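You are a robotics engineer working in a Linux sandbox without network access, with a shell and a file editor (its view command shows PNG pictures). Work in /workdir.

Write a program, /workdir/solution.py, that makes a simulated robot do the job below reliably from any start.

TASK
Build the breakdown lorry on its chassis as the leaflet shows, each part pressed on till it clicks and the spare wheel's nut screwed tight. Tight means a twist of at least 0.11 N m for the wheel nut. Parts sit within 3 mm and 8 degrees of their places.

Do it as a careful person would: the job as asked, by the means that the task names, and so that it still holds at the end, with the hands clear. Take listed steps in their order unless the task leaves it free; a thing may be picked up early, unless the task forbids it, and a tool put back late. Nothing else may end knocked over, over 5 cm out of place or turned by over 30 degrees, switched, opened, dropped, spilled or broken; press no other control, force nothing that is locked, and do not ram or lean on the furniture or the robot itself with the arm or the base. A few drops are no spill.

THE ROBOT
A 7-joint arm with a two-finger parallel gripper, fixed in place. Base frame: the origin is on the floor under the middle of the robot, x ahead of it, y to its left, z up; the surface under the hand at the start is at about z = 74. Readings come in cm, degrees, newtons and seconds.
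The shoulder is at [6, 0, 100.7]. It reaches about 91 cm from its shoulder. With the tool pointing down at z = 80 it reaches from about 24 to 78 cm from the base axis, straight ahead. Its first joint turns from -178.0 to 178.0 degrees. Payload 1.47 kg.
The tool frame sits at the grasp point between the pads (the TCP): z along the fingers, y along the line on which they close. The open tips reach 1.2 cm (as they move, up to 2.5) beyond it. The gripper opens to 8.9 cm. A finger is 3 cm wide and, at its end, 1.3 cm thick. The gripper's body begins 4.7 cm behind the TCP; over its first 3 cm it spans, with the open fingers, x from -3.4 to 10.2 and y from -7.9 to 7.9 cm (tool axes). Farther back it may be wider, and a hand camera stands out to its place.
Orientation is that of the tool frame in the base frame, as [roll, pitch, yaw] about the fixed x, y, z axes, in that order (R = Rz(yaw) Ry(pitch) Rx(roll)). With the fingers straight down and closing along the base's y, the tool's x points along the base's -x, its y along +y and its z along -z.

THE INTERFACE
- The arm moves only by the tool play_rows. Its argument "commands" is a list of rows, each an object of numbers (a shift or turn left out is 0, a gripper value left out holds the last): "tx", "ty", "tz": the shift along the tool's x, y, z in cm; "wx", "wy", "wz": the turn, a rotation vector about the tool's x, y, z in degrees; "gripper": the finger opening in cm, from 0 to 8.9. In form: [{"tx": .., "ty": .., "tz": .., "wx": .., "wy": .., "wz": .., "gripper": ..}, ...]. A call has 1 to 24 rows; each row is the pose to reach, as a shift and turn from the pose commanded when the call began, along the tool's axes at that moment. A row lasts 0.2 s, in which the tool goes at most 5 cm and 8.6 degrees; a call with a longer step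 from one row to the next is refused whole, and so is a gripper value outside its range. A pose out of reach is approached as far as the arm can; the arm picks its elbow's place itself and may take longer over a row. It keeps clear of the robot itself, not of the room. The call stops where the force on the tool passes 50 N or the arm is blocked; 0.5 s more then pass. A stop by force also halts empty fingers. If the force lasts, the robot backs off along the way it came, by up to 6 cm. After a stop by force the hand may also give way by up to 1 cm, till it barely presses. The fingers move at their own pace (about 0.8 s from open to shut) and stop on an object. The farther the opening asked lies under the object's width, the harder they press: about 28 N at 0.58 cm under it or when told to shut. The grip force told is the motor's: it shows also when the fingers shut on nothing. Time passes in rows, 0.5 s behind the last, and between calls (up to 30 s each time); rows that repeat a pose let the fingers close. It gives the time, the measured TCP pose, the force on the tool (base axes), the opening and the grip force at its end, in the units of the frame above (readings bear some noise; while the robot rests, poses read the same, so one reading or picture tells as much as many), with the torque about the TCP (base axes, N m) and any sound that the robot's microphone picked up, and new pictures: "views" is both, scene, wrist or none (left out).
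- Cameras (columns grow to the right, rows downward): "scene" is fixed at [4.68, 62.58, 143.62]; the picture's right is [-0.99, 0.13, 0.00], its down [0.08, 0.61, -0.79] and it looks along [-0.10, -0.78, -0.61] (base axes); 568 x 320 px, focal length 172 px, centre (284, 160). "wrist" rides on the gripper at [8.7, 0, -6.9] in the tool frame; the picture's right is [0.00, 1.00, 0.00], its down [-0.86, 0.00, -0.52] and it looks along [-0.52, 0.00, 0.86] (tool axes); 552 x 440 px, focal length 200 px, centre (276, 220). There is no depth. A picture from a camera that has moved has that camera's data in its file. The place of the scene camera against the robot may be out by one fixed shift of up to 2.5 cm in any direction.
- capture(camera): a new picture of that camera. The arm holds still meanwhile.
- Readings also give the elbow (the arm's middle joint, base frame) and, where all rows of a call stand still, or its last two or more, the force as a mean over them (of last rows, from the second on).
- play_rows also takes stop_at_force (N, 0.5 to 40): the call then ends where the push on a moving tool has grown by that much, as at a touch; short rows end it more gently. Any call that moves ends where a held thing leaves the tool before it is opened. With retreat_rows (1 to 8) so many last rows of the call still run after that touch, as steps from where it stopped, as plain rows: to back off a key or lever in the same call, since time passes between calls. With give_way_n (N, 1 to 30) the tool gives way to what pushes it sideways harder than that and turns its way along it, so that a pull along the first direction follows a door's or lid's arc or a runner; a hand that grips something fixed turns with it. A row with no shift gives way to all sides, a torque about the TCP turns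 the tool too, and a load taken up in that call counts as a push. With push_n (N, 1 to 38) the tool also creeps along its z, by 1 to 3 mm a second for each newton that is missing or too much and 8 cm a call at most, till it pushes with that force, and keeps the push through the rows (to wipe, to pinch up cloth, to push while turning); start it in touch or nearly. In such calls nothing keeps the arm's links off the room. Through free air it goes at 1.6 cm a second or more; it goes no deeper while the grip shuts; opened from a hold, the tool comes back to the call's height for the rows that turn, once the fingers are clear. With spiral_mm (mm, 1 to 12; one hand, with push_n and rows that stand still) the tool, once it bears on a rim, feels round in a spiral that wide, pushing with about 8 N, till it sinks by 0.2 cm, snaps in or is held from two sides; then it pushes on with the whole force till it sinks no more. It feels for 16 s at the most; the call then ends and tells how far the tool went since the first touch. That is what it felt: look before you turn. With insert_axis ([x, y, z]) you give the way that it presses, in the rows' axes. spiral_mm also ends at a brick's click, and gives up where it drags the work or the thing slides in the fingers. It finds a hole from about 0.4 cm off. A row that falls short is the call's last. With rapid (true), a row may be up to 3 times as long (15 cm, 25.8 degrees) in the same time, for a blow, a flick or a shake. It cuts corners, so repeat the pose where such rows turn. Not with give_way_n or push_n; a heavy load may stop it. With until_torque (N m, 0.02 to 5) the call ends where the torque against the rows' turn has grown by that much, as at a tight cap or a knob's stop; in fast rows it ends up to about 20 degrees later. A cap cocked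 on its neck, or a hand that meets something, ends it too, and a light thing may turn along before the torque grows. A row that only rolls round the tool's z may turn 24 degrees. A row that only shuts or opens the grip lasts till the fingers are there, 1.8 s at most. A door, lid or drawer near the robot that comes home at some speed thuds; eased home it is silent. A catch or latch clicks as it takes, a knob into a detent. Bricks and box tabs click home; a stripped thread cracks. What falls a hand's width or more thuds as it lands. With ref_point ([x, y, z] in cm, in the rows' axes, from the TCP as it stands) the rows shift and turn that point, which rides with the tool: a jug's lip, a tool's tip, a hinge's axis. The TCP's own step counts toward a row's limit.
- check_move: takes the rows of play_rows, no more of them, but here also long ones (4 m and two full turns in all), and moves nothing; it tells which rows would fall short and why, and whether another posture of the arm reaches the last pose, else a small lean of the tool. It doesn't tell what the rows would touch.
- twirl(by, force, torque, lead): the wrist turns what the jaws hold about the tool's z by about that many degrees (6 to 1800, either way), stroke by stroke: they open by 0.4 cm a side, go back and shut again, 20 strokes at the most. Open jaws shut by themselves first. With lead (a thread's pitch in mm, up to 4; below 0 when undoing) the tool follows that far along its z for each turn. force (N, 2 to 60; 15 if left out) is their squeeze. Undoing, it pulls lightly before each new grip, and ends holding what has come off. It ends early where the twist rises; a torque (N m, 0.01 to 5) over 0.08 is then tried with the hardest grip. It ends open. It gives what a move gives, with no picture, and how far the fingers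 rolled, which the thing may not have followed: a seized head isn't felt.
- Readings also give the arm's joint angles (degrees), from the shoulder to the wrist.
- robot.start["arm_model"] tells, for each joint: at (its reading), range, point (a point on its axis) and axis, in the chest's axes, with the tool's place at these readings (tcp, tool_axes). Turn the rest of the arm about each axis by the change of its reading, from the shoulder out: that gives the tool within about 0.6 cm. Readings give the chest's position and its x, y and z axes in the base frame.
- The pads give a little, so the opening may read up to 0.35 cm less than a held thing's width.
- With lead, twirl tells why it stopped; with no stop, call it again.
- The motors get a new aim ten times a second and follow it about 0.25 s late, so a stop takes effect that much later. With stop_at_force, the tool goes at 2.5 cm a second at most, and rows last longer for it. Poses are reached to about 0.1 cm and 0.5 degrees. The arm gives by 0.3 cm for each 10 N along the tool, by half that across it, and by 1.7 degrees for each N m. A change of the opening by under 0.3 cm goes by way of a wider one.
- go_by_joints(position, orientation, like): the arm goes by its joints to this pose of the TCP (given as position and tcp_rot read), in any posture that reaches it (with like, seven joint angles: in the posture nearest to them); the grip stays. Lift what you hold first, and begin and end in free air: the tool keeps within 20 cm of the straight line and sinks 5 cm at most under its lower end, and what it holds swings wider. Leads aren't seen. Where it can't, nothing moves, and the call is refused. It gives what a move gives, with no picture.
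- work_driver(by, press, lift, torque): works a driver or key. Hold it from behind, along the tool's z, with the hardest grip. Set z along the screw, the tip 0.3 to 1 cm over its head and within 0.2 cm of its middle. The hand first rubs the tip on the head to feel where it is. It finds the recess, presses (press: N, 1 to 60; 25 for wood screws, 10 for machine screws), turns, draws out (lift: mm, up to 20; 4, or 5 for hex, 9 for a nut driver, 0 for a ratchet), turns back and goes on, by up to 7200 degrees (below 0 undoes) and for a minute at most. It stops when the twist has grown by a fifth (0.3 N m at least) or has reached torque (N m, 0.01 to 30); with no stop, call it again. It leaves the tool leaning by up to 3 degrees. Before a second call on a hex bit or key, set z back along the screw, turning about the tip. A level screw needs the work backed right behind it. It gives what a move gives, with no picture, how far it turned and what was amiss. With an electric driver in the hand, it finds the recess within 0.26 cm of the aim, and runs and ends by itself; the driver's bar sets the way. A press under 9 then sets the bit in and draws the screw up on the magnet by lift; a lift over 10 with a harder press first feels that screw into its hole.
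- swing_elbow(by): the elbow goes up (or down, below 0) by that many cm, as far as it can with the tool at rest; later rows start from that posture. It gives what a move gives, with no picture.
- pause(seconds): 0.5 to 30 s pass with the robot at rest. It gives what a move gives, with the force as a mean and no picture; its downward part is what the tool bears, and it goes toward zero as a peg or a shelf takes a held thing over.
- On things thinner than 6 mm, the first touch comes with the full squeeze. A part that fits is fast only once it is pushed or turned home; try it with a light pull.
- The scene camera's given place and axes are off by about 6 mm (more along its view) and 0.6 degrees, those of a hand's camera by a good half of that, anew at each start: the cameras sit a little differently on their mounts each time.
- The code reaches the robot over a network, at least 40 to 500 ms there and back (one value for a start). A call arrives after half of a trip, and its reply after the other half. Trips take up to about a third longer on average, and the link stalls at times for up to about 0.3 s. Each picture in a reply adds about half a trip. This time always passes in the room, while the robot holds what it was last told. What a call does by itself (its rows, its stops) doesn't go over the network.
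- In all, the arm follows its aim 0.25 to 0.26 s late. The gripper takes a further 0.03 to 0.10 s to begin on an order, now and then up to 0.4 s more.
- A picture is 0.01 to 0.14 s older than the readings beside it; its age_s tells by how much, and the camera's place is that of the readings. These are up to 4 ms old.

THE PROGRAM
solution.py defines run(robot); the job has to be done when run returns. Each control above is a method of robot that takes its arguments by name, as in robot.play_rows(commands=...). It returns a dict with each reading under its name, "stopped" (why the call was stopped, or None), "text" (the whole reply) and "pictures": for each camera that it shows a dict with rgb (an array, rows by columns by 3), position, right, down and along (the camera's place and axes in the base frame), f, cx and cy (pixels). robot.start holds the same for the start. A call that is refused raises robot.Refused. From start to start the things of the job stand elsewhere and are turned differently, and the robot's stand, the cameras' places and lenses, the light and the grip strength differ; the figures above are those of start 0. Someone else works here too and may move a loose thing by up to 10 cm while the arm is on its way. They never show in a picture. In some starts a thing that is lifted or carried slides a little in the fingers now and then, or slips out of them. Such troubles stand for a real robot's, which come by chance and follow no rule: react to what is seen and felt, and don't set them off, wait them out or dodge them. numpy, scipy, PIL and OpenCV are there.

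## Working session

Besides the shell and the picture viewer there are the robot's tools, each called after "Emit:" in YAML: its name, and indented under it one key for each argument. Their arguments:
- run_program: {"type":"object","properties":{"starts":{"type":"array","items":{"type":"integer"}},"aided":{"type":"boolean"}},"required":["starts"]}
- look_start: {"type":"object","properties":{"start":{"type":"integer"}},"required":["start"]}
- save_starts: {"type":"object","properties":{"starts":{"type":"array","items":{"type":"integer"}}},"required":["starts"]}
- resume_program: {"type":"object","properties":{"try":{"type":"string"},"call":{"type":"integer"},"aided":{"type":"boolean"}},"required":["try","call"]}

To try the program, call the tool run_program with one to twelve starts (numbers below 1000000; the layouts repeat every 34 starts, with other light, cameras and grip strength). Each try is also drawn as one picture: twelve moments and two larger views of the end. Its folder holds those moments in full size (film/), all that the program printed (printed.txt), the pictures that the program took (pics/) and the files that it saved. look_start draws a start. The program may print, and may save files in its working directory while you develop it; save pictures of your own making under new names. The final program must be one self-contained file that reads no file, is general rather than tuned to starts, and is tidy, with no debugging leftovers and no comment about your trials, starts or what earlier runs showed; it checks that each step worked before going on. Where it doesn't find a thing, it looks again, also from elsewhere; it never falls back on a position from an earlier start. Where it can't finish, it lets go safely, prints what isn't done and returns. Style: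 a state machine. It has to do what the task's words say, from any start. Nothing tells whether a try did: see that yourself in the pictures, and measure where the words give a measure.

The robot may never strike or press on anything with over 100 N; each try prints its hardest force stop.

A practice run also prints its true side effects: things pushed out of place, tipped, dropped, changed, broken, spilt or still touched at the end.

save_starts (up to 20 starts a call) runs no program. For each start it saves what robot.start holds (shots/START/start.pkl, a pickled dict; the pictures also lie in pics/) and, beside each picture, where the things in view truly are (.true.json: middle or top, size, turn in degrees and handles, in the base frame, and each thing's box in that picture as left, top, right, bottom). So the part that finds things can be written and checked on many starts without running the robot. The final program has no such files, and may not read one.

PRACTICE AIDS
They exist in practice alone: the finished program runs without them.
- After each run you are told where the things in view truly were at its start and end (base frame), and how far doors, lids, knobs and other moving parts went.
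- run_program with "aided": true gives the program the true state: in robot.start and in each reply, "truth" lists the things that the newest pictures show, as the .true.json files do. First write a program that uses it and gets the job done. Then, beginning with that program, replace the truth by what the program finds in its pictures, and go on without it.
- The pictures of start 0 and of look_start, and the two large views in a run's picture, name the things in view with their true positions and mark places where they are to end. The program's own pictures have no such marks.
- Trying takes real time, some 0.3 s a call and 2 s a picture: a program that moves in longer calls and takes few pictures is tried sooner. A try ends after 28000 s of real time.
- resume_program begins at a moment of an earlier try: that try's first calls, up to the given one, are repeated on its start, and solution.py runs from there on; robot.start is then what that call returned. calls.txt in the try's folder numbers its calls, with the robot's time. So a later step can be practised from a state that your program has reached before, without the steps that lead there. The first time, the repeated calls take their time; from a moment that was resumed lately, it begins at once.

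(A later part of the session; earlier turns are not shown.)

```bash
cd /workdir; cat src/g_job.py
```

```text
# --------------------------------------------------------- the state machine

NUT_TORQUE, NUT_PITCH = 0.15, 1.0
TALLEST = max(kind.shape.high[2] for kind in KINDS.values())
MOST_TRIES, MOST_RETAKES = 30, 4


class Unfinished(Exception):
    """The job cannot be carried on."""


class Builder:
    """Each state is a method that returns the next state, or None at the end."""

    def __init__(self, robot):
        self.arm, self.bench, self.camera = Arm(robot), Bench(), Camera()
        self.part = self.plan = self.hold = self.last_seen = None
        self.tries = self.presses = self.retakes = 0
        self.views, self.lorry_lost = [], True

    def run(self):
        state = self.begin
        while state:
            try:
                state = state()
            except Dropped:
                state = self.dropped
            except Unfinished as reason:
                print(f"Giving up: {reason}.")
                state = self.give_up
            except Exception as trouble:
                print(f"Held up in {state.__name__}: {trouble}.")
                state = self.recover

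    @property
    def step(self):
        return self.bench.steps_left[0]

    def count_try(self, what):
        self.tries += 1
        if self.tries > MOST_TRIES:
            raise Unfinished(what)

    # ---- moving and looking

    def cleared(self, tools):
        """Tool poses raised over all that stands or may stand there, and drawn in from the leaflet and the limit of reach."""
        arm, bench, holding = self.arm, self.bench, self.hold is not None
        relief = bench.relief(3, self.part if holding else None)
        relief = np.maximum(relief + 2.5 * bool(bench.missing()), TABLE + TALLEST) + 1.5
        points = np.vstack([hand_outline(arm.gap)] + ([apply(self.hold.pose, self.part.kind.hull.cloud)] if holding else []))
        underside, out = FOREARM_GIRTH * unit(np.array(list(itertools.product((-0.6, 0, 0.6), (-0.6, 0, 0.6), [-1])))), []
        for tool in tools:
            for _ in range(40):
                placed = apply(tool, points)
                lowest = np.vstack([placed] + [ball + underside for ball in arm.forearm(tool)])
                tool = shifted(tool, Z * max((relief[cell_of(lowest)] - lowest[:, 2]).max(), 0))
                if arm.spare_reach(tool) > 1.2 and bench.past_leaflet(placed).max() < -LEAFLET_MARGIN:
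                    break
                tool = shifted(tool, -0.7 * unit(arm.wrist(tool) * (1, 1, 0)))
            out.append(tool)
        return out

    def travel(self, target, gap=None, **options):
        """Goes to a pose over everything on the table."""
        arm = self.arm
        stops = self.cleared([arm.pose] + arm.arc(arm.pose, target))
        heights, order = np.array([stop[2, 3] for stop in stops]), np.arange(len(stops))
        heights = (heights - 1.5 * np.maximum(np.abs(order[:, None] - order) - 1, 0)).max(1)
        stops = [arm.pose] + [shifted(stop, Z * (height - stop[2, 3])) for stop, height in zip(stops, heights)]
        path = [row for a, b in zip(stops, stops[1:]) for row in arm.line(a, b, 4.4)]
        arm.follow(path + arm.line(stops[-1], target, 2.5), gap, **options)

    def descend(self, target, gap=None):
        """Goes over a pose, feels its way down to it and takes a picture."""
        self.travel(self.cleared([target])[0], gap)
        self.arm.move(target, pace=0.5, stop_at_force=7, views="wrist")

    def picture(self):
        arm = self.arm
        if "wrist" not in (arm.reply.get("pictures") or {}):
            arm.play([arm.pose], views="wrist")
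        return View(self.camera, arm.reply["pictures"]["wrist"], arm.pose, arm.gap)

    def aimed(self, point, turn, distance, lean, row):
        """The pose for a picture of a point, with the hand turned so much from facing away from the robot."""
        return self.camera.aimed(point, heading(point - self.arm.shoulder) + turn, distance, lean, row)

    def look(self, point, turn, distance, lean=0, row=-0.1):
        target = self.arm.within_reach(self.aimed(point, turn, distance, lean, row))
        self.travel(self.cleared([target])[0], OPEN, views="wrist")
        return self.picture()

    def look_aslant(self):
        """Adds a picture of the part from a side that shows it well and that the pictures so far lack."""
        arm, part = self.arm, self.part
        points, others = apply(part.at, part.kind.shape.cloud[::9]), self.bench.bodies(but=part)
        tools = [self.aimed(part.middle, turn + 7 * (self.tries % 3 - 1), 19, -12, 0) for turn in range(-160, 161, 20)]
        choices = []
        for tool in self.cleared(tools):
            joints, camera = arm.solve(tool), tool @ self.camera.mount
            right, down, ahead = apply(inv(camera), part.middle)
            if joints is None or abs(right) > 0.8 * ahead or not -0.7 * ahead < down < 0.3 * ahead:
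                continue
            sight = camera[:3, 3] - part.middle
            hidden = np.any([shape.hides(apply(inv(at), points), apply(inv(at), camera[:3, 3])) for shape, at in others], 0)
            new = min([between(sight, view.eye - part.middle) for view in self.views], default=0)
            endwise = min(abs(unit(sight) @ part.at[:3, 0]), 0.55)
            choices.append((min(new, 70) / 50 + 1.5 * endwise - 2 * hidden.mean() - np.linalg.norm(sight) / 12
                            - abs(joints[6] - arm.joints[6]) / 900, tool))
        if choices:
            self.travel(max(choices, key=lambda choice: choice[0])[1], OPEN, views="wrist")
        self.views.append(self.picture() if choices else self.look(part.middle, 50 * len(self.views) - 70, 25))

    def overview(self, spots, height=35):
        """Pictures from straight above some (bearing, radius) spots."""
        points = [rot(Z * bearing) @ (radius, 0, TABLE) + self.arm.shoulder * (1, 1, 0) for bearing, radius in spots]
        if np.linalg.norm(points[-1] - self.arm.pose[:3, 3]) < np.linalg.norm(points[0] - self.arm.pose[:3, 3]):
            points.reverse()
        return [self.look(point, 0, height, 25, -0.1) for point in points]

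    def straighten(self, always=False):
        """Undoes the sideways drift of the elbow and the winding of the wrist."""
        arm = self.arm
        if always or abs(arm.joints[2]) > 30 or arm.solve(arm.pose) is None:
            outward = (arm.pose[:3, 3] - arm.shoulder) * (1, 1, 0)
            home = arm.shoulder + unit(outward) * np.clip(np.linalg.norm(outward), 40, 52) + 3 * Z * (self.hold is not None)
            lifted = self.cleared([arm.pose])[0]
            arm.play(arm.line(arm.pose, lifted) + arm.line(lifted, pose(home, lifted[:3, :3])))
            arm.unfold(pose(home, facing_down(heading(outward))))

    # ---- getting to know the table

    def begin(self):
        bearing = np.clip(heading(self.arm.pose[:3, 3] - self.arm.shoulder), -70, 70)
        self.arm.unfold(pose(rot(Z * bearing) @ (42, 0, 104) + self.arm.shoulder * (1, 1, 0), facing_down(bearing)))
        return self.survey

    def survey(self):
        """Finds the table, the lorry and the parts, and calibrates the camera on the lorry."""
        self.count_try("the chassis was not found")
        self.straighten()
        bench, shift = self.bench, 6 * (self.tries % 3 - 1)
        views = self.overview([(bearing + shift, 56 if k % 2 else 42) for k, bearing in enumerate(range(-72, 73, 18))])
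        if not (bench.find_table(views) and bench.find_chassis(views)):
            return self.survey
        self.straighten()
        close = [self.look(apply(bench.chassis, X * x), turn, distance, lean, -0.25)
                 for x, turn, distance, lean in ((0, 0, 23, 20), (4, -80, 19, 0), (0, 0, 20, 0), (-4, 80, 19, 0))]
        rivals, first_mount = [], self.camera.mount
        for turn in (0, 180):
            self.camera.mount = first_mount
            rivals.append((*calibrate(close, bench.built, bench.chassis @ spin(Z, turn)), self.camera.mount))
            if rivals[-1][1] > 0.54:
                break
        bench.chassis, share, self.camera.mount = max(rivals, key=lambda rival: rival[1])
        if share < 0.42 - 0.01 * self.tries:
            bench.chassis, self.camera.mount = None, first_mount
            return self.survey
        bench.stand = bench.chassis if bench.stand is None else bench.stand
        bench.find_table(views)
        bench.find_trays(views)
        bench.loose, self.lorry_lost = [], False
        bench.find_parts(views + close, SEEN)
        self.tries = max(self.tries - 1, 0)
        return self.choose

    def choose(self):
        """Picks the part for the leaflet's next step; one that has failed again and again is looked for anew.

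        While it is not found, toppled parts are moved now and then, since it may lie among them.
        """
        if self.lorry_lost:
            return self.survey
        if self.arm.sounds["pop"] or not self.bench.steps_left:
            return self.inspect
        kind = self.step[0]
        self.count_try(f"the {kind.name} could not be mounted")
        parts = sorted([part for part in self.bench.loose if part.kind is kind], key=lambda part: -part.score)
        if parts and self.tries % 5 == 0:
            self.bench.dismiss(parts.pop())
            return self.search
        if not parts and self.tries % 4 == 3:
            parts = [part for part in self.bench.loose if part.at[2, 2] < 0.9]
        if not parts:
            return self.search if self.last_seen is None else self.look_round
        self.part = parts[(self.tries - 1) // 2 % len(parts)]
        return self.locate

    def look_round(self):
        """Looks from three sides at the place where a part went missing."""
        bench, point, self.last_seen = self.bench, self.last_seen, None
        self.straighten()
        side = 1 if self.arm.joints[6] < 0 else -1
        views = [self.look(point, side * turn, 28, 8) for turn in (115, 0, -115)]
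        bench.review(views, SURE)
        bench.find_on_top(views, point)
        bench.find_parts(views, SEEN)
        return self.choose

    def search(self):
        """Looks over the whole table and the lorry again for what is missing; doubtful parts are judged anew."""
        bench = self.bench
        self.straighten()
        middle = heading(bench.chassis[:3, 3] - self.arm.shoulder) + 5 * (self.tries % 3 - 1)
        if self.tries < 4:
            views = self.overview([(middle + turn, (42, 60)[k % 2]) for k, turn in enumerate(range(-54, 55, 18))])
        else:
            views = self.overview([(middle + turn, (40, 66, 53)[k % 3]) for k, turn in enumerate(range(-56, 57, 8))], 26)
        bench.loose = [part for part in bench.loose if part.score > SURE]
        bench.find_trays(views)
        bench.review(views, SEEN - 0.005 * self.tries)
        if self.step[0] not in bench.missing():
            return self.choose
        self.last_seen = bench.chassis[:3, 3] + bench.chassis[:3, 0] * 8 * (self.tries % 3 - 1)
        bench.mirages = bench.mirages[1:]
        return self.look_under

    def look_under(self):
        """Looks under the deck from both ends and both sides, from as low as the arm can come."""
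        bench, views = self.bench, []
        for x, side in ((-12, 180), (-2, 110), (2, 70), (12, 0), (2, -70), (-2, -110)):
            point, bearing = apply(bench.chassis, np.array([x, 0, -4])), heading(bench.chassis[:, 0]) + side
            tools = self.cleared([self.camera.aimed(point, bearing, 20, lean, 0) for lean in range(-30, 21, 10)])
            for tool in [tool for tool in tools if self.arm.solve(tool) is not None][:1]:
                self.straighten()
                self.travel(tool, OPEN, views="wrist")
                views.append(self.picture())
        if views:
            bench.find_under_lorry(views)
        return self.choose

    def locate(self):
        """Looks at the part and its neighbours from two sides, and from more while its attitude is in doubt."""
        bench, part = self.bench, self.part
        self.straighten()
        self.views, self.last_seen = [], part.middle
        self.look_aslant()
        self.look_aslant()
        bench.review(self.views, SURE, part)
        if part not in bench.loose or self.arm.sounds["pop"]:
            return self.choose
        while (lead := bench.study(self.views, part, self.tries > 1)) < CLEAR_LEAD and len(self.views) < 5:
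            self.look_aslant()
        if part.score < SEEN:
            bench.dismiss(part)
            return self.choose
        return self.bring_near if lead < CLEAR_LEAD / 2 and self.tries < 3 else self.prepare

    # ---- handling a part

    def bring_near(self):
        """Plans to move a part whose attitude is still in doubt to a spot where it can be seen better."""
        self.plan = plan_set_down(self.arm, self.bench, self.part, None)
        return self.approach if self.plan else self.prepare

    def prepare(self):
        """Plans a direct move to the lorry, else one by way of a free spot, else clears a neighbour away."""
        arm, bench, part, (kind, place) = self.arm, self.bench, self.part, self.step
        if part.kind is not kind:
            self.plan = plan_set_down(arm, bench, part, None)
            return self.approach if self.plan else self.choose
        self.plan = plan_mounting(arm, bench, part, place, part) or plan_set_down(arm, bench, part, place)
        if not self.plan and self.tries % 4 < 3:
            self.plan = plan_set_down(arm, bench, part, place, askew=True)
        if self.plan:
            return self.approach
        for other in sorted(bench.loose, key=lambda other: np.linalg.norm(other.middle - part.middle)):
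            near = np.linalg.norm(other.middle - part.middle) < 5 + other.kind.shape.radius + kind.shape.radius
            if near and other.kind is not kind and plan_set_down(arm, bench, other, None):
                self.part = other
                return self.locate
        bench.tried.clear()
        return self.choose

    def way_out(self):
        """The shift that takes the part and the fingertips round it out from under the lorry; mostly none."""
        part, grasp = self.part, self.plan.grasp
        fingertips = apply(grasp.entry, box(3.0, grasp.span + 2, (0, tip_reach(grasp.width))))
        return self.bench.way_out(apply(part.at, np.vstack([part.kind.shape.cloud[::3], fingertips])))

    def approach(self):
        """Checks the part from just above it, unless the lorry hides it, then goes down round it."""
        arm, bench, part, grasp = self.arm, self.bench, self.part, self.plan.grasp
        shape, others = part.kind.shape, bench.bodies(but=part)
        gap = Station(arm, bench, part.at, part).opening(part.at @ grasp.entry, grasp.span, 1.8)
        bench.tried.append(part.at @ grasp.entry)
        self.descend(shifted(part.at @ grasp.entry @ STAND_OFF, self.way_out()), gap)
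        view, points = self.picture(), apply(part.at, shape.cloud)
        if view.shows(points, bench.lorry()).sum() >= 0.5 * view.shows(points).sum():
            spread = (0.5, 0.5, 0.003, 0.02, 0.02, 0.01 if part.kind.round else 2)
            at = snap_to([view], shape, part.at, twist_grid((0.3, 0.3, 0, 0, 0, 0), 5), others, 6)
            at = fit([view] + self.views, shape, at, stiffness(spread), others, (3, 2, 1.5, 1.5))[0]
            if judge([view], shape, at, others)[0] < 0.38 or apart(at, part.at)[0] > 0.6:
                return self.choose
            part.at = at
        target = part.at @ grasp.entry
        arm.follow(arm.line(arm.pose, target @ pose(-Z * 3.5), 1.5))
        arm.follow(arm.line(arm.pose, target, 0.4), stop_at_force=6)
        arm.settle(target)
        return self.grip

    def grip(self):
        """Shuts the fingers; their gap must then be the part's width, or its span if it has stayed askew."""
        arm, grasp = self.arm, self.plan.grasp
        opened = arm.gap
        arm.set_gap(0, views="wrist")
        if abs(arm.gap - grasp.width + 0.1) > 0.4:
            askew = grasp.width < arm.gap < grasp.span + 0.3
            self.plan = plan_shift(arm, self.bench, self.part, grasp) if askew else None
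        if not self.plan:
            arm.set_gap(max(opened, arm.gap + 0.6))
            arm.move(arm.pose @ STAND_OFF)
            return self.choose
        self.hold, self.presses = Hold(self.picture(), self.part.kind.shape, inv(self.plan.grasp.tool)), 0
        return self.lift

    def lift(self):
        """Lifts the part, off its stud if need be; its looks are noted anew if something has hidden it."""
        arm, hold, others = self.arm, self.hold, self.bench.bodies(but=self.part)
        view, pops, out = self.picture(), arm.sounds["pop"], self.way_out()
        if out.any():
            arm.play(arm.line(arm.pose, shifted(arm.pose, out), 0.4), stop_at_force=8)
            self.part.at = shifted(self.part.at, out)
        for _ in range(3):
            points = apply(view.tool @ hold.pose, hold.shape.cloud)
            hidden = view.shows(points, others).sum() < 0.97 * view.shows(points).sum()
            arm.move(shifted(arm.pose, 3 * Z), pace=1, views="wrist" if hidden else "none")
            if not hidden:
                break
            view = self.picture()
            self.hold = Hold(view, hold.shape, hold.pose)
        arm.sounds["pop"] = pops
        return self.square_up if self.part.kind is STACK and self.plan.final else self.carry

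    def square_up(self):
        """A stack may roll between the pads; its black foot is looked at against the table beside the lorry."""
        outward = self.bench.chassis[:3, 1] * np.sign(self.plan.goal[1, 3])
        self.travel(self.cleared([shifted(self.target(), 8 * outward)])[0], views="wrist")
        view = self.picture()
        self.hold.update(view)
        self.hold.follow_roll(view)
        return self.carry

    def target(self):
        """The tool's pose with the held part at its goal."""
        return (self.bench.chassis @ self.plan.goal if self.plan.final else self.plan.goal) @ inv(self.hold.pose)

    def height(self):
        return self.arm.pose[2, 3] - self.target()[2, 3]

    def carry(self):
        self.descend(shifted(self.target(), Z * (BOLT_TOP + 1 if self.part.kind.round else 3)))
        return self.align

    def align(self):
        """Finds how the part sits between the pads, and where the lorry stands now."""
        arm, bench, kind, grasp = self.arm, self.bench, self.part.kind, self.plan.grasp
        if arm.gap < grasp.width - 0.7:
            raise Dropped()
        view = self.picture()
        before, recognised = self.hold.pose, self.hold.update(view) > 0.2
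        if self.hold.pose is not before:
            print(f"The {kind.name} has slid between the pads.")
        if not self.plan.final:
            return self.set_down
        self.lorry_lost = not bench.track_chassis([view], [(kind.shape, view.tool @ self.hold.pose)])
        room = Station(arm, bench, self.target(), self.part).clearance(self.target(), grasp.width, grasp.width)
        return self.put_back if self.lorry_lost or not recognised or room < 0.03 else self.press

    def lower(self, depth, force):
        """Lowers the part slowly to a depth under its goal, or until it bears with the force."""
        self.arm.play(self.arm.line(self.arm.pose, shifted(self.target(), -depth * Z), 0.11), stop_at_force=force)

    def seated(self):
        """Whether the wheel is down on the deck, the nut is on its thread, or any other part has clicked."""
        if self.part.kind.round:
            return self.height() < (1.0 if self.part.kind is WHEEL else 0.85)
        return self.arm.sounds["snap"] > 0

    def press(self):
        arm, kind = self.arm, self.part.kind
        lead = BOLT_TOP - self.step[1][2, 3] if kind.round else STUD_HEIGHT
        start = shifted(self.target(), Z * (lead + 0.6))
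        arm.sounds["snap"] = 0
        arm.play(arm.line(arm.pose, start, 0.6) + [start], stop_at_force=8)
        if not arm.reply["stopped"]:
            arm.settle(start, 0.03)
            self.lower(0.12, 4 if kind is NUT else 8)
        if not self.seated() and self.height() < 0.35:
            self.lower(0.7, 15)
        return self.feel if not self.seated() else self.screw if kind is NUT else self.release

    def feel(self):
        """Feels round for the studs or the bolt that the part has missed."""
        arm = self.arm
        if self.height() < (BOLT_TOP + 0.7 if self.part.kind.round else 2 * STUD_HEIGHT):
            arm.play([arm.pose] * 2, push_n=12, spiral_mm=3, insert_axis=(-arm.pose[2, :3]).tolist())
        return self.back_off if not self.seated() else self.screw if self.part.kind is NUT else self.release

    def back_off(self):
        """Lifts a part that has not gone home, to aim anew or to take a new grip."""
        arm = self.arm
        arm.play(arm.line(arm.pose, shifted(arm.pose, 1.2 * Z), 0.15), views="wrist")
        self.hold.update(self.picture())
        self.presses += 1
        return self.carry if self.presses < 2 else self.put_back

    def put_back(self):
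        grasp = self.plan.grasp
        self.plan = Plan(grasp, self.part.at @ grasp.entry @ inv(grasp.tool), self.part.at)
        return self.carry

    def screw(self):
        """Turns the nut until it is down on the wheel and its twist has risen to the torque."""
        arm, turned = self.arm, 0
        for _ in range(3):
            reply = arm.call("twirl", by=1200, force=15, torque=NUT_TORQUE, lead=NUT_PITCH)
            turned += abs(reply["fingers rolled"])
            if "torque asked for" in str(reply["stopped"]):
                return self.release if turned > 720 else self.unscrew
        print("The wheel nut has not taken its thread.")
        self.let_go()
        self.part.at = self.bench.chassis @ self.plan.goal
        return self.choose

    def unscrew(self):
        """Takes off a nut that has jammed at the start of its thread."""
        self.arm.call("twirl", by=-1100, force=30, lead=-NUT_PITCH)
        self.arm.set_gap(0)
        self.presses += 1
        return self.back_off

    def let_go(self):
        """Opens the fingers as far as there is room and draws the hand back; if it catches, a little to either side."""
        arm = self.arm
        station = Station(arm, self.bench, arm.pose, self.part)
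        self.hold = None
        arm.set_gap(station.opening(arm.pose, max(self.plan.grasp.width, arm.gap), 1.4))
        start = arm.pose
        for aside in (0, 0.25, -0.25):
            beside = start @ pose(aside * X)
            path = arm.line(arm.pose, beside, 0.5) + arm.line(beside, beside @ STAND_OFF, 0.5)
            if not arm.play(path, stop_at_force=5, views="wrist")["stopped"]:
                break

    def release(self):
        """Lets go of the mounted part and sees that it has stayed."""
        bench, part, goal = self.bench, self.part, self.plan.goal
        self.let_go()
        if bench.shows_mounted([self.picture()], part, goal) < 0.3:
            self.straighten()
            views = [self.look(apply(bench.chassis, goal[:3, 3]), turn, 24) for turn in (60, -60)]
            if bench.shows_mounted(views, part, goal) < 0.3:
                raise Dropped()
        bench.mount(part, goal)
        self.tries, self.last_seen = 0, None
        return self.check_stack if part.kind is STACK else self.choose

    def check_stack(self):
        """Looks at a corner of a stack's foot; if the stack has clicked on askew, it is pulled off and mounted anew."""
        bench, goal = self.bench, self.plan.goal
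        at, corner = bench.chassis @ goal, heading(bench.chassis[:, 0]) + 45 * np.sign(goal[1, 3])
        tool = self.cleared([self.camera.aimed(apply(at, 0.8 * Z), corner, 17, -12, 0)])[0]
        if self.arm.solve(tool, at_ease=False) is not None:
            self.travel(tool, OPEN, views="wrist")
        self.views, earlier = [self.picture()], bench.mounted[:-1]
        roll = foot_roll(self.views, at, [(kind.shape, bench.chassis @ place) for kind, place in earlier])
        if abs(roll) < 5 or self.retakes >= MOST_RETAKES:
            return self.choose
        print("The exhaust stack sits askew.")
        self.retakes += 1
        self.part.at = at @ spin(Z, roll)
        bench.rebuild(earlier)
        bench.loose.append(self.part)
        return self.prepare

    def set_down(self):
        arm = self.arm
        arm.play(arm.line(arm.pose, shifted(self.target(), 0.8 * Z), 0.6), stop_at_force=4)
        if not arm.reply["stopped"]:
            self.lower(0.3, 3)
        self.part.at = self.plan.rest
        self.let_go()
        return self.choose

    def inspect(self):
        """Looks at the lorry when it is finished or something has popped; a part that is astray is mounted again."""
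        bench, views = self.bench, []
        self.count_try("the lorry could not be checked")
        self.straighten()
        for turns in ((60, -60), (-130, 0, 130)):
            views += [self.look(bench.chassis[:3, 3], turn, 28) for turn in turns]
            self.lorry_lost = not bench.track_chassis(views, [])
            if self.lorry_lost:
                return self.survey
            kept = bench.still_mounted(views)
            if len(kept) == len(bench.mounted):
                break
        astray, sounds = len(bench.mounted) - len(kept), self.arm.sounds
        sounds["pop"] = max(sounds["pop"] - astray, 0)
        if astray:
            print("A part is no longer in its place.")
            bench.rebuild(kept)
            self.last_seen = apply(bench.chassis, self.step[1][:3, 3])
            return self.look_round
        if sounds["pop"]:
            return self.press_again
        if bench.steps_left:
            return self.choose
        print("The lorry is built.")
        return None

    def press_again(self):
        """What has popped off may have sunk back onto its studs: presses on each part, the latest first, till it clicks."""
        print("A part has popped off its studs.")
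        arm, pops = self.arm, self.arm.sounds["pop"]
        arm.sounds.clear()
        for kind, place in reversed(self.bench.mounted):
            tool = None if kind.round or arm.sounds["snap"] >= pops else plan_pressing(arm, self.bench, kind, place)
            if tool is not None:
                self.descend(shifted(tool, Z), 0)
                arm.play(arm.line(arm.pose, shifted(tool, -0.8 * Z), 0.11), stop_at_force=12)
                arm.move(tool @ STAND_OFF, pace=1)
        return self.choose

    # ---- troubles

    def dropped(self):
        """Goes to look for the part under the place where it left the fingers."""
        print(f"The {self.part.kind.name} has left the fingers.")
        arm = self.arm
        self.hold, self.last_seen = None, np.r_[arm.pose[:2, 3], TABLE + 3]
        self.bench.loose.remove(self.part)
        arm.play(arm.line(arm.pose, shifted(arm.pose, 4 * Z), 2))
        return self.look_round

    def recover(self):
        """Draws back after a move that was stopped, and unwinds the arm if it fell short."""
        self.count_try("the arm is blocked")
        arm, touched = self.arm, self.arm.reply["stopped"]
        way = Z if self.hold is not None else unit(Z - arm.pose[:3, 2])
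        arm.play(arm.line(arm.pose, shifted(arm.pose, 5 * way), 0.5), stop_at_force=10)
        if not touched:
            self.straighten(always=True)
        if self.hold is None:
            return self.choose
        self.hold.update(self.picture())
        self.presses += 1
        if self.presses < 2:
            return self.carry
        if self.plan.final:
            self.lorry_lost |= bool(touched)
        else:
            self.bench.tried += [self.target()] * 2
        return self.put_back

    def give_up(self):
        """Puts down what the hand holds, lifts it clear and tells what is left."""
        arm = self.arm
        with suppress(Exception):
            if self.hold is not None:
                self.put_back()
                self.carry()
                self.set_down()
        with suppress(Exception):
            if self.hold is not None:
                arm.play(arm.line(arm.pose, pose((*arm.pose[:2, 3], TABLE), arm.pose[:3, :3]), 0.5), stop_at_force=3)
                self.let_go()
            arm.play(arm.line(arm.pose, shifted(self.cleared([arm.pose])[0], 4 * Z)))
        print("Not done: " + (", ".join(kind.name for kind, _ in self.bench.steps_left) or "the last check") + ".")
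        return None


def run(robot):
    Builder(robot).run()
```

```bash
cd /workdir; cat src/a_geom.py src/b_kit.py
```

```text
"""Builds the breakdown lorry in the leaflet's order and screws the spare wheel's nut tight.

The parts and the chassis are found by fitting their shapes to pictures of the wrist camera. For each part a grasp is
chosen that serves both where it lies and on the lorry; if there is none, the part goes by way of a free spot.
The state machine is the class Builder at the end.
"""
import itertools
from collections import Counter
from contextlib import suppress
from functools import cache, cached_property

import cv2
import numpy as np
from scipy.spatial import ConvexHull, KDTree
from scipy.spatial.transform import Rotation

# ------------------------------------------------------------------ geometry
# Lengths are in cm and angles in degrees; a pose is a 4 x 4 matrix.

X, Y, Z = np.eye(3)


def rot(vector):
    return cv2.Rodrigues(np.radians(np.asarray(vector, float)))[0]


def rotvec(matrix):
    return Rotation.from_matrix(matrix[:3, :3]).as_rotvec(degrees=True)


def pose(at=(0, 0, 0), turn=None):
    out = np.eye(4)
    out[:3, 3] = at
    if turn is not None:
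        out[:3, :3] = turn
    return out


def spin(axis, angle):
    return pose(turn=rot(axis * angle))


def inv(p):
    return pose(-p[:3, :3].T @ p[:3, 3], p[:3, :3].T)


def apply(p, points):
    return points @ p[:3, :3].T + p[:3, 3]


def shifted(p, by):
    return pose(by) @ p


def nudged(p, twist):
    """The pose shifted by twist[:3] and turned about its own origin by twist[3:]."""
    return pose(p[:3, 3] + twist[:3], rot(twist[3:]) @ p[:3, :3])


def apart(a, b):
    """Distance and angle between two poses."""
    return np.linalg.norm(a[:3, 3] - b[:3, 3]), np.linalg.norm(rotvec(inv(a) @ b))


def heading(vector):
    return np.degrees(np.arctan2(vector[1], vector[0]))


def wrap(angle):
    return (angle + 180) % 360 - 180


def unit(vectors):
    return vectors / np.maximum(np.linalg.norm(vectors, axis=-1, keepdims=True), 1e-9)


def between(a, b):
    return np.degrees(np.arccos(np.clip(unit(a) @ unit(b), -1, 1)))


def aligning(a, b):
    """The shortest rotation that takes direction a to direction b."""
    axis = np.cross(a, b)
    if np.linalg.norm(axis) < 1e-6:
        axis = np.cross(a, X if abs(a[0]) < 0.9 else Y)
    return rot(unit(axis) * between(a, b))


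def evenly(weights, count):
    """Indices spread over the weights in proportion."""
    return np.searchsorted(np.cumsum(weights), (np.arange(count) + 0.5) / count * weights.sum())


def facing_down(yaw):
    return rot(Z * yaw) @ rot(X * 180)


# -------------------------------------------------------------- solid shapes

# Each paint as a streak in the chroma plane (red - green, yellow - blue; the table is neutral):
# its two ends, its width, its range of brightness against the table, and how telling a match is.
PAINTS = {
    "red": ((0.22, 0.14), (0.76, 0.46), 0.06, (0.2, 2.0), 1.0),
    "orange": ((0.2, 0.21), (0.57, 0.58), 0.07, (0.3, 2.0), 1.0),
    "yellow": ((0.0, 0.35), (0.2, 0.74), 0.13, (0.42, 2.5), 1.0),
    "blue": ((-0.08, -0.27), (-0.22, -0.58), 0.08, (0.1, 2.0), 1.0),
    "black": ((-0.04, 0.0), (0.1, 0.28), 0.13, (-1, 0.45), 1.0),
    "glass": ((0.1, 0.4), (0.5, 0.42), 0.2, (-1, 0.5), 1.0),
    "purple": ((0.04, 0.0), (0.25, 0.15), 0.1, (0.2, 0.85), 1.0),
    "grey": ((-0.03, -0.08), (0.1, 0.25), 0.07, (0.35, 0.9), 0.8),
    "white": ((-0.1, -0.18), (0.1, 0.22), 0.06, (0.4, 3.0), 0.7),
    "metal": ((-0.08, -0.15), (0.2, 0.35), 0.08, (0.3, 3.0), 0.7),
    "tray": ((-0.19, 0.05), (-0.15, 0.2), 0.055, (0.3, 1.3), 1.0),
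    "table": ((-0.04, -0.06), (0.06, 0.1), 0.05, (0.42, 1.6), 1.0),
}
COLOURS = list(PAINTS)


def box(x, y, z):
    """Corners of a box; a side is given as (low, high) or as a width about zero."""
    spans = [s if np.ndim(s) else (-s / 2, s / 2) for s in (x, y, z)]
    return np.array(list(itertools.product(*spans)), float)


def rounded(corners, radius):
    middle = corners.mean(0)
    bulge = unit(np.array(list(itertools.product((0, 1), repeat=3))[1:], float)) * radius
    return np.vstack([c + np.sign(c - middle) * (bulge - radius) for c in corners])


def rod(start, end, radius, sides=24):
    start, end = np.array(start, float), np.array(end, float)
    angles = np.arange(sides) * 2 * np.pi / sides
    ring = radius * np.c_[np.cos(angles), np.sin(angles), 0 * angles] @ aligning(Z, unit(end - start)).T
    return np.vstack([start + ring, end + ring])


def stud(x, y, z, width, height, bevel):
    top = width - 2 * bevel
    return np.vstack([box(width, width, (0, height - bevel)), box(top, top, (height, height))[::2]]) + (x, y, z)


class Shape:
    """A union of coloured convex solids, sampled along its edges and over its faces."""

    def __init__(self, solids, spacing=0.15):
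        self.solids = [points for _, points in solids]
        self.vertices = np.vstack(self.solids)
        planes, edges, skin, self.first = [], [], [], []
        for colour, points in solids:
            hull = ConvexHull(points)
            self.first.append(sum(map(len, planes)))
            planes.append(np.unique(hull.equations.round(5), axis=0))
            for face, corners in enumerate(hull.simplices):
                normal = hull.equations[face, :3]
                skin += [(*p, *normal, COLOURS.index(colour)) for p in self._scatter(points[corners], 2 * spacing)]
                for k, other in enumerate(hull.neighbors[face]):
                    beside = hull.equations[other, :3]
                    if other < face or normal @ beside > 0.9999:
                        continue
                    i, j = np.delete(corners, k)
                    along = points[j] - points[i]
                    count = max(1, round(np.linalg.norm(along) / spacing))
                    for t in (np.arange(count) + 0.5) / count:
                        edges.append((*(points[i] + t * along), *unit(along), *normal, *beside,
                                      np.linalg.norm(along) / count))
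        self.planes = np.vstack(planes)
        edges, skin = np.array(edges), np.reshape(skin, (-1, 7))
        bare = ~self.contains(skin[:, :3] + 0.01 * skin[:, 3:6])
        self.skin, self.skin_normal, self.skin_colour = skin[bare, :3], skin[bare, 3:6], skin[bare, 6].astype(int)
        edges = edges[~self._seams(edges[:, :3], edges[:, 6:9], edges[:, 9:12])]
        self.edge, self.along, self.left, self.right = np.split(edges[:, :12], 4, axis=1)
        self.length = edges[:, 12]
        self.crease = (self.left * self.right).sum(1) < 0.6
        self.low, self.high = self.vertices.min(0), self.vertices.max(0)
        self.middle = (self.low + self.high) / 2
        self.radius = np.linalg.norm(self.vertices - self.middle, axis=1).max()
        cloud = np.vstack([self.edge, self.skin])
        self.cloud = cloud[np.unique(np.round(cloud / 0.35), axis=0, return_index=True)[1]]

    @staticmethod
    def _scatter(triangle, spacing):
        a, b, c = triangle
        random = np.random.default_rng(int(abs(triangle @ (7, 31, 101)).sum() * 100))
        count = int(np.linalg.norm(np.cross(b - a, c - a)) / 2 / spacing ** 2 + random.random())
        uv = (random.random(2) + np.arange(count)[:, None] * (0.75488, 0.56984)) % 1
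        uv = np.where(uv.sum(1, keepdims=True) > 1, 1 - uv, uv)
        return a + uv @ (b - a, c - a)

    def _seams(self, points, left, right):
        """Which edge samples lie where two solids meet flush."""
        buried = [self.contains(points + 0.004 * (a - b)) for a, b in ((left, right), (right, left))]
        square = np.abs((left * right).sum(1)) < 0.1
        return square & (buried[0] != buried[1]) & ~self.contains(points + 0.004 * (left + right))

    def depth(self, points):
        """How far each point lies outside the shape (a lower bound); negative inside."""
        heights = points @ self.planes[:, :3].T + self.planes[:, 3]
        return np.maximum.reduceat(heights, self.first, axis=1).min(1)

    def contains(self, points):
        return self.depth(points) < 0

    def hides(self, points, eye, skin=0.012):
        """Which points the shape hides from the eye."""
        if not len(points):
            return np.zeros(0, bool)
        here = (points @ self.planes[:, :3].T + self.planes[:, 3] + skin).astype(np.float32)
        there = (self.planes[:, :3] @ eye + self.planes[:, 3] + skin).astype(np.float32)
        drop = here - there
        cut = here / np.where(np.abs(drop) < 1e-6, 1e-6, drop)
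        enter = np.maximum.reduceat(np.where(drop > -1e-6, cut, 0), self.first, axis=1)
        leave = np.minimum.reduceat(np.where(drop > -1e-6, 1, cut), self.first, axis=1)
        return (np.maximum(enter, 0) < np.minimum(leave, 1)).any(1)

    def edges_seen(self, eye):
        """Indices of the edge samples seen from the eye, and which of them are on an outline."""
        sight = unit(eye - self.edge)
        a, b = (sight * self.left).sum(1), (sight * self.right).sum(1)
        outline = a * b < 0
        index = np.flatnonzero(outline | self.crease & (np.minimum(a, b) > 0.05))
        index = index[~self.hides(self.edge[index], eye)]
        return index, outline[index]

    def skin_seen(self, eye):
        index = np.flatnonzero((unit(eye - self.skin) * self.skin_normal).sum(1) > 0.2)
        return index[~self.hides(self.skin[index], eye)]

    @cached_property
    def aspects(self):
        """For directions all round: the direction, a few edge samples, their run, a few face samples, their paint."""
        heights, turns = np.linspace(-0.99, 0.99, 140), np.arange(140) * 2.39996
        directions = np.c_[np.sqrt(1 - heights ** 2)[:, None] * np.c_[np.cos(turns), np.sin(turns)], heights]
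        edges, faces = [], []
        for direction in directions:
            index, outline = self.edges_seen(self.middle + 35 * direction)
            edges.append(index[evenly(self.length[index] * np.where(outline, 1, 0.4), 28)])
            index = self.skin_seen(self.middle + 35 * direction)
            faces.append(index[evenly(self.skin_normal[index] @ direction + 0.3, 20)])
        edges, faces = np.array(edges), np.array(faces)
        return directions, self.edge[edges], self.along[edges], self.skin[faces], self.skin_colour[faces]

# ------------------------------------------------------------------- the kit
# A part's frame lies in the middle of its underside, x towards the lorry's tail.
# The chassis' frame lies in the middle of its deck and points the same way.

SIDES = (1, -1)
TABLE = 74.0
DECK_HEIGHT = 6.6
STUD_HEIGHT = 0.6
BOLT_X, BOLT_TOP = 7.1, 3.2
TRAY_FLOOR = 0.4
PLINTH_SIZE, PLINTH_HEIGHT = np.array([21, 12.9]), 1.0


def chassis_solids():
    wide = [("white", -14.6, 2.6), ("red", -11.2, 0.4), ("red", -8.8, 0.4), ("black", -5.1, 1.2),
            ("blue", -1.9, 1.03), ("blue", -1.9, 1.83), ("white", 1.0, 3.0), ("white", 0.9, 0.8),
            ("white", 1.7, 0.8), ("red", 12.5, 0.8), ("red", 14.1, 0.8)]
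    narrow = [(-12.92, 2.32), (-7.08, 2.32), (-5.72, 3.32), (-0.88, 3.32)]
    return ([("grey", box(30.54, 7.95, (-0.4, 0))), ("metal", rod((BOLT_X, 0, 0), (BOLT_X, 0, 3.1), 0.28, 12))]
            + [(colour, stud(x, s * y, 0, 0.77, 0.57, 0.1)) for colour, x, y in wide for s in SIDES]
            + [("yellow", stud(x, s * y, 0, 0.48, 0.57, 0.1)) for x, y in narrow for s in SIDES])


def wheel_solids():
    return [("black", rod((x, s * 4.1, -2.5), (x, s * 6.3, -2.5), 2.8, 16)) for x in (-9.8, 9.2) for s in SIDES]


def stand_solids():
    """The plinth, the frame under the deck, and the two posts between them."""
    top = PLINTH_HEIGHT - DECK_HEIGHT
    return ([("black", box(*PLINTH_SIZE, (-DECK_HEIGHT, top))), ("black", box(29, 6.4, (-1.35, -0.4)))]
            + [("grey", box((s * 2.8, s * 5.2), 2.4, (top, -1.35))) for s in SIDES])


def rim_solids(x, y, height, wall):
    return ([("tray", box((s * (x / 2 - wall), s * x / 2), y, (0, height))) for s in SIDES]
            + [("tray", box(x, (s * (y / 2 - wall), s * y / 2), (0, height))) for s in SIDES])


def shell(colour, x, y, z, wall=0.27):
    """A box that is open underneath."""
    height = (0, z - wall)
    return ([(colour, box(x, y, (z - wall, z)))] + [(colour, box(x, (s * (y / 2 - wall), s * y / 2), height)) for s in SIDES]
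            + [(colour, box((s * (x / 2 - wall), s * x / 2), y - 2 * wall, height)) for s in SIDES])


def socket(colour, x, y):
    return colour, box(x, y, (-0.015, 0.1))


def boom_corners():
    foot, head = np.array([0.21, 0, 1.73]), np.array([4.02, 0, 7.6])
    across = np.cross(unit(head - foot), Y)
    return np.array([end + a * 0.49 * across + b * 0.435 * Y for end in (foot, head) for a in SIDES for b in SIDES])


class Kind:
    """One kind of part: its shape, the boxes that the pads may pinch along an axis, and its symmetry.

    The spare grips serve for moving the part about, but not for mounting it.
    """

    def __init__(self, name, solids, grips, spare_grips=(), turns=1, reversible=False):
        self.name, self.solids, self.shape = name, solids, Shape(solids)
        self.grips, self.spare_grips, self.turns, self.reversible = grips, spare_grips, turns, reversible
        self.twins = [spin(Z, 360 * k / turns) for k in range(turns)]
        self.round = turns > 4
        self.hull = Shape([("metal", self.shape.vertices)], 0.25)
        areas = np.bincount(self.shape.skin_colour)
        self.paints = np.flatnonzero(areas > 0.2 * areas.sum())

    @cached_property
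    def rests(self):
        """The poses in which it can lie on a level surface at the origin; upright comes first."""
        hull = ConvexHull(self.shape.vertices)
        centre = self.shape.skin.mean(0)
        rests = [np.eye(4)]
        for plane in sorted(hull.equations, key=lambda plane: -plane[:3] @ centre - plane[3]):
            turn = aligning(plane[:3], -Z)
            points = (self.shape.vertices - centre) @ turn.T
            foot = ConvexHull(points[points[:, 2] < points[:, 2].min() + 0.03, :2], qhull_options="QJ")
            steady = foot.equations[:, 2].max() < (0.05 * points[:, 2].min() if not self.round else 0)
            if steady and all(between(plane[:3], -(rest @ twin)[2, :3]) > 20 for rest in rests for twin in self.twins):
                rests.append(pose(-Z * (self.shape.vertices @ turn[2]).min(), turn))
        return [rest for rest in rests if not self.reversible or rest[2, 2] > -0.9]

    def same(self, a, b, within=25):
        if self.round:
            angle = between(a[:3, 2], b[:3, 2])
            return angle < within or self.reversible and angle > 180 - within
        return min(apart(a @ twin, b)[1] for twin in self.twins) < within

    def standing(self, attitude, middle, floor):
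        """The part in that attitude on a floor, straight under or over a middle."""
        across = (middle - apply(attitude, self.shape.middle)) * (1, 1, 0)
        return shifted(attitude, across + Z * (floor - apply(attitude, self.shape.vertices)[:, 2].min()))

    def look_alikes(self, at):
        """The resting attitudes in which the part would fill much the same room as in the given one."""
        def extent(turn):
            return np.ptp(self.shape.vertices @ turn[:3, :3].T, axis=0)

        longest = np.argmax((self.shape.high - self.shape.low) * (np.abs(at[2, :3]) < 0.7))
        frame, alike = spin(Z, heading(at[:, longest])), []
        for rest, quarter in itertools.product(self.rests, range(4)):
            turned = spin(Z, 90 * quarter - heading(rest[:, np.argmin(np.abs(rest[2, :3]))])) @ rest
            fills = np.abs(extent(turned) - extent(inv(frame) @ at)).max() < max(1, 0.4 * self.shape.radius)
            if fills and not any(self.same(frame @ turned, other) for other in alike):
                alike.append(frame @ turned)
        return alike


def all_round(corners):
    return [(axis, corners) for axis in range(3)]


KINDS = {kind.name: kind for kind in [
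    Kind("drive motor",
         [("red", box(4.33, 2.95, (0, 1.36))), ("metal", rod((-1.96, 0, 1.8), (0.92, 0, 1.8), 1.09)),
          ("black", rod((0.92, 0, 1.8), (1.91, 0, 1.8), 1.08)), socket("red", 3.2, 1.6)],
         [(1, box(4.4, 3.0, (0, 1.4))), (0, box(4.4, 3.0, (0, 1.4))), (2, box(4.0, 0.8, (0, 2.9)))]),
    Kind("battery pack",
         [("white", box(2.55, 3.34, (0, 2.6))), ("purple", box(2.62, 3.42, (1.75, 2.23))), socket("white", 1.6, 2.4)],
         all_round(box(2.6, 3.4, (0, 2.6))), turns=2),
    Kind("dashboard",
         [("black", box(1.32, 5.12, (0, 2.6))), ("grey", rod((0.78, -1.5, 3.14), (0.94, -1.5, 3.28), 0.78, 16))],
         [(1, box(1.4, 5.2, (0, 2.6))), (0, box(1.4, (-0.4, 2.6), (0, 2.6))), (2, box(1.4, (-0.4, 2.6), (0, 2.6)))]),
    Kind("seat",
         [("blue", box(2.12, 2.33, (0, 1.38))), ("blue", rounded(box((0.13, 1.08), 2.34, (0.9, 3.97)), 0.25))],
         [(1, box((-0.4, 1.1), 2.4, (0, 4.0))), (0, box((0.1, 1.1), 2.4, (1.5, 4.0)))],
         [(0, box(2.2, 2.4, (0, 1.4))), (2, box((0.1, 1.1), 2.4, (0, 4.0))), (2, box((-1.1, 0), 2.4, (0, 1.4)))]),
    Kind("cab",
         shell("yellow", 5.93, 7.72, 6.75) + [("glass", box((-2.985, -2.9), 6.62, (3.62, 6.35)))]
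         + [("glass", box((-2.44, 1.26), (s * 3.8, s * 3.88), (3.62, 6.35))) for s in SIDES]
         + [("yellow", stud(-0.8, s * 1.2, 6.75, 0.77, 0.63, 0.1)) for s in SIDES],
         [(0, box(6.0, 7.8, (0, 6.8))), (1, box(6.0, 7.8, (0, 6.8))), (2, box((0, 3.0), 7.8, (0, 6.8)))]),
    Kind("bumper",
         [("metal", box(1.56, 9.12, (0, 1.6))), socket("grey", 0.8, 6.0)]
         + [("yellow", rod((-0.78, s * 3.4, 0.94), (-1.02, s * 3.4, 0.94), 0.54, 16)) for s in SIDES],
         [(0, box(1.6, 5.6, (0, 1.6))), (2, box(1.6, 9.2, (0, 1.6)))]),
    Kind("bonnet",
         shell("yellow", 6.9, 5.74, 3.76) + [("glass", box((-3.48, -3.4), 3.92, (0.73, 3.4)))]
         + [("metal", box((-3.53, -3.4), 3.6, (z - 0.1, z + 0.1))) for z in (1.05, 1.56, 2.07, 2.58, 3.09)],
         [(1, box(7.0, 5.8, (0, 3.8))), (0, box(7.0, 5.8, (0, 3.8))), (2, box(7.0, 5.8, (0, 3.8)))]),
    Kind("spare wheel",
         [("black", rod((0, 0, 0.05), (0, 0, 1.87), 2.8)), ("white", rod((0, 0, 0.02), (0, 0, 1.89), 1.76)),
          ("metal", rod((0, 0, 0.01), (0, 0, 1.905), 1.48)), ("metal", rod((0, 0, 0), (0, 0, 1.92), 0.29, 12))],
         [(1, box(1.6, 5.8, (0, 2.0))), (2, box(5.0, 5.0, (0, 2.0)))], turns=12, reversible=True),
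    Kind("wheel nut",
         [("red", rod((0, 0, 0.4), (0, 0, 1.5), 1.25)), ("red", rod((0, 0, 0.015), (0, 0, 0.4), 0.8, 16)),
          ("glass", rod((0, 0, 0), (0, 0, 1.515), 0.31, 12))],
         [(1, box(1.4, 2.6, (0.4, 1.5))), (2, box(1.6, 1.6, (0, 1.5)))], turns=12),
    Kind("light bar",
         [("black", box(1.5, 5.1, (0, 1.07))), ("white", box(1.35, 1.58, (1.07, 1.7)))]
         + [("orange", rounded(box(1.35, (s * 0.79, s * 2.45), (0.87, 1.88)), 0.25)) for s in SIDES],
         [(0, box(1.6, 5.2, (0, 1.1))), (1, box(1.6, 5.2, (0, 1.1))), (2, box(1.4, 5.0, (0, 1.9)))], turns=2),
    Kind("exhaust stack",
         [("black", box(1.73, 1.73, (0, 1.48))), ("metal", rod((0, 0, 1.48), (0, 0, 5.64), 0.7)),
          ("metal", rod((0, 0, 5.64), (0, 0, 7.8), 0.47, 16)), ("glass", rod((0, 0, 7), (0, 0, 7.815), 0.28, 12))],
         [(1, box(0.8, 1.4, (1.6, 5.6)))], [(1, box(1.8, 1.8, (0, 1.5))), (1, box(0.6, 1.0, (5.7, 7.8)))], turns=4),
    Kind("crane post",
         [("red", box(3.13, 3.13, (0, 1.6))), ("red", box(2.38, 2.38, (1.6, 4.0)))]
         + [("red", stud(a * 0.4, b * 0.4, 4.0, 0.77, 0.6, 0.1)) for a in SIDES for b in SIDES]
         + [("glass", rod((a * 0.6, -1.205, z), (a * 0.6, 1.205, z), 0.36, 6)) for a in SIDES for z in (2.2, 3.4)],
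         [(0, box(2.4, 2.4, (1.7, 4.0))), (1, box(2.4, 2.4, (1.7, 4.0))), (0, box(3.2, 3.2, (0, 1.6))),
          (1, box(3.2, 3.2, (0, 1.6)))], turns=2),
    Kind("crane jib",
         [("orange", box(3.52, 2.55, (0, 1.6))), ("grey", rod((-0.92, -1.01, 2.35), (-0.92, 1.01, 2.35), 0.79)),
          ("orange", boom_corners())],
         [(1, box(3.6, 2.6, (0, 1.6)))], [(0, box(3.6, 2.6, (0, 1.6))), (1, box((1.6, 2.6), 0.9, (4.0, 5.4)))]),
]}

# The leaflet's steps in their order: the part, and its place on the deck.
LEAFLET = [
    ("battery pack", (1.3, 0, 0)),
    ("drive motor", (-10.0, 0, 0)),
    ("dashboard", (-5.1, 0, 0)),
    ("seat", (-1.9, -1.43, 0)),
    ("seat", (-1.9, 1.43, 0)),
    ("cab", (-3.3, 0, 0)),
    ("bumper", (-14.6, 0, 0)),
    ("bonnet", (-10.0, 0, 0)),
    ("spare wheel", (BOLT_X, 0, 0)),
    ("wheel nut", (BOLT_X, 0, 2.0)),
    ("light bar", (-4.1, 0, 6.8)),
    ("exhaust stack", (1.0, 3.0, 0)),
    ("exhaust stack", (1.0, -3.0, 0)),
    ("crane post", (13.3, 0, 0)),
    ("crane jib", (13.3, 0, 4.0)),
]

WHEEL, NUT, STACK = KINDS["spare wheel"], KINDS["wheel nut"], KINDS["exhaust stack"]
STACK_FOOT, STACK_STEM = Shape(STACK.solids[:1], 0.08), Shape(STACK.solids[1:])
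TRAY_RIM = Shape(rim_solids(25, 26, 1.2, 0.6), 0.3)
TRAY_OUTLINE = Shape([("tray", np.vstack([box(24.9, 25.9, (1.15, 1.2)), box(24.2, 25.2, (0, 0.1))]))], 0.3)
UNDERCARRIAGE = Shape(stand_solids() + wheel_solids(), 0.3)
CHASSIS_OUTLINE = Shape(chassis_solids()[:1] + wheel_solids(), 0.4)
```

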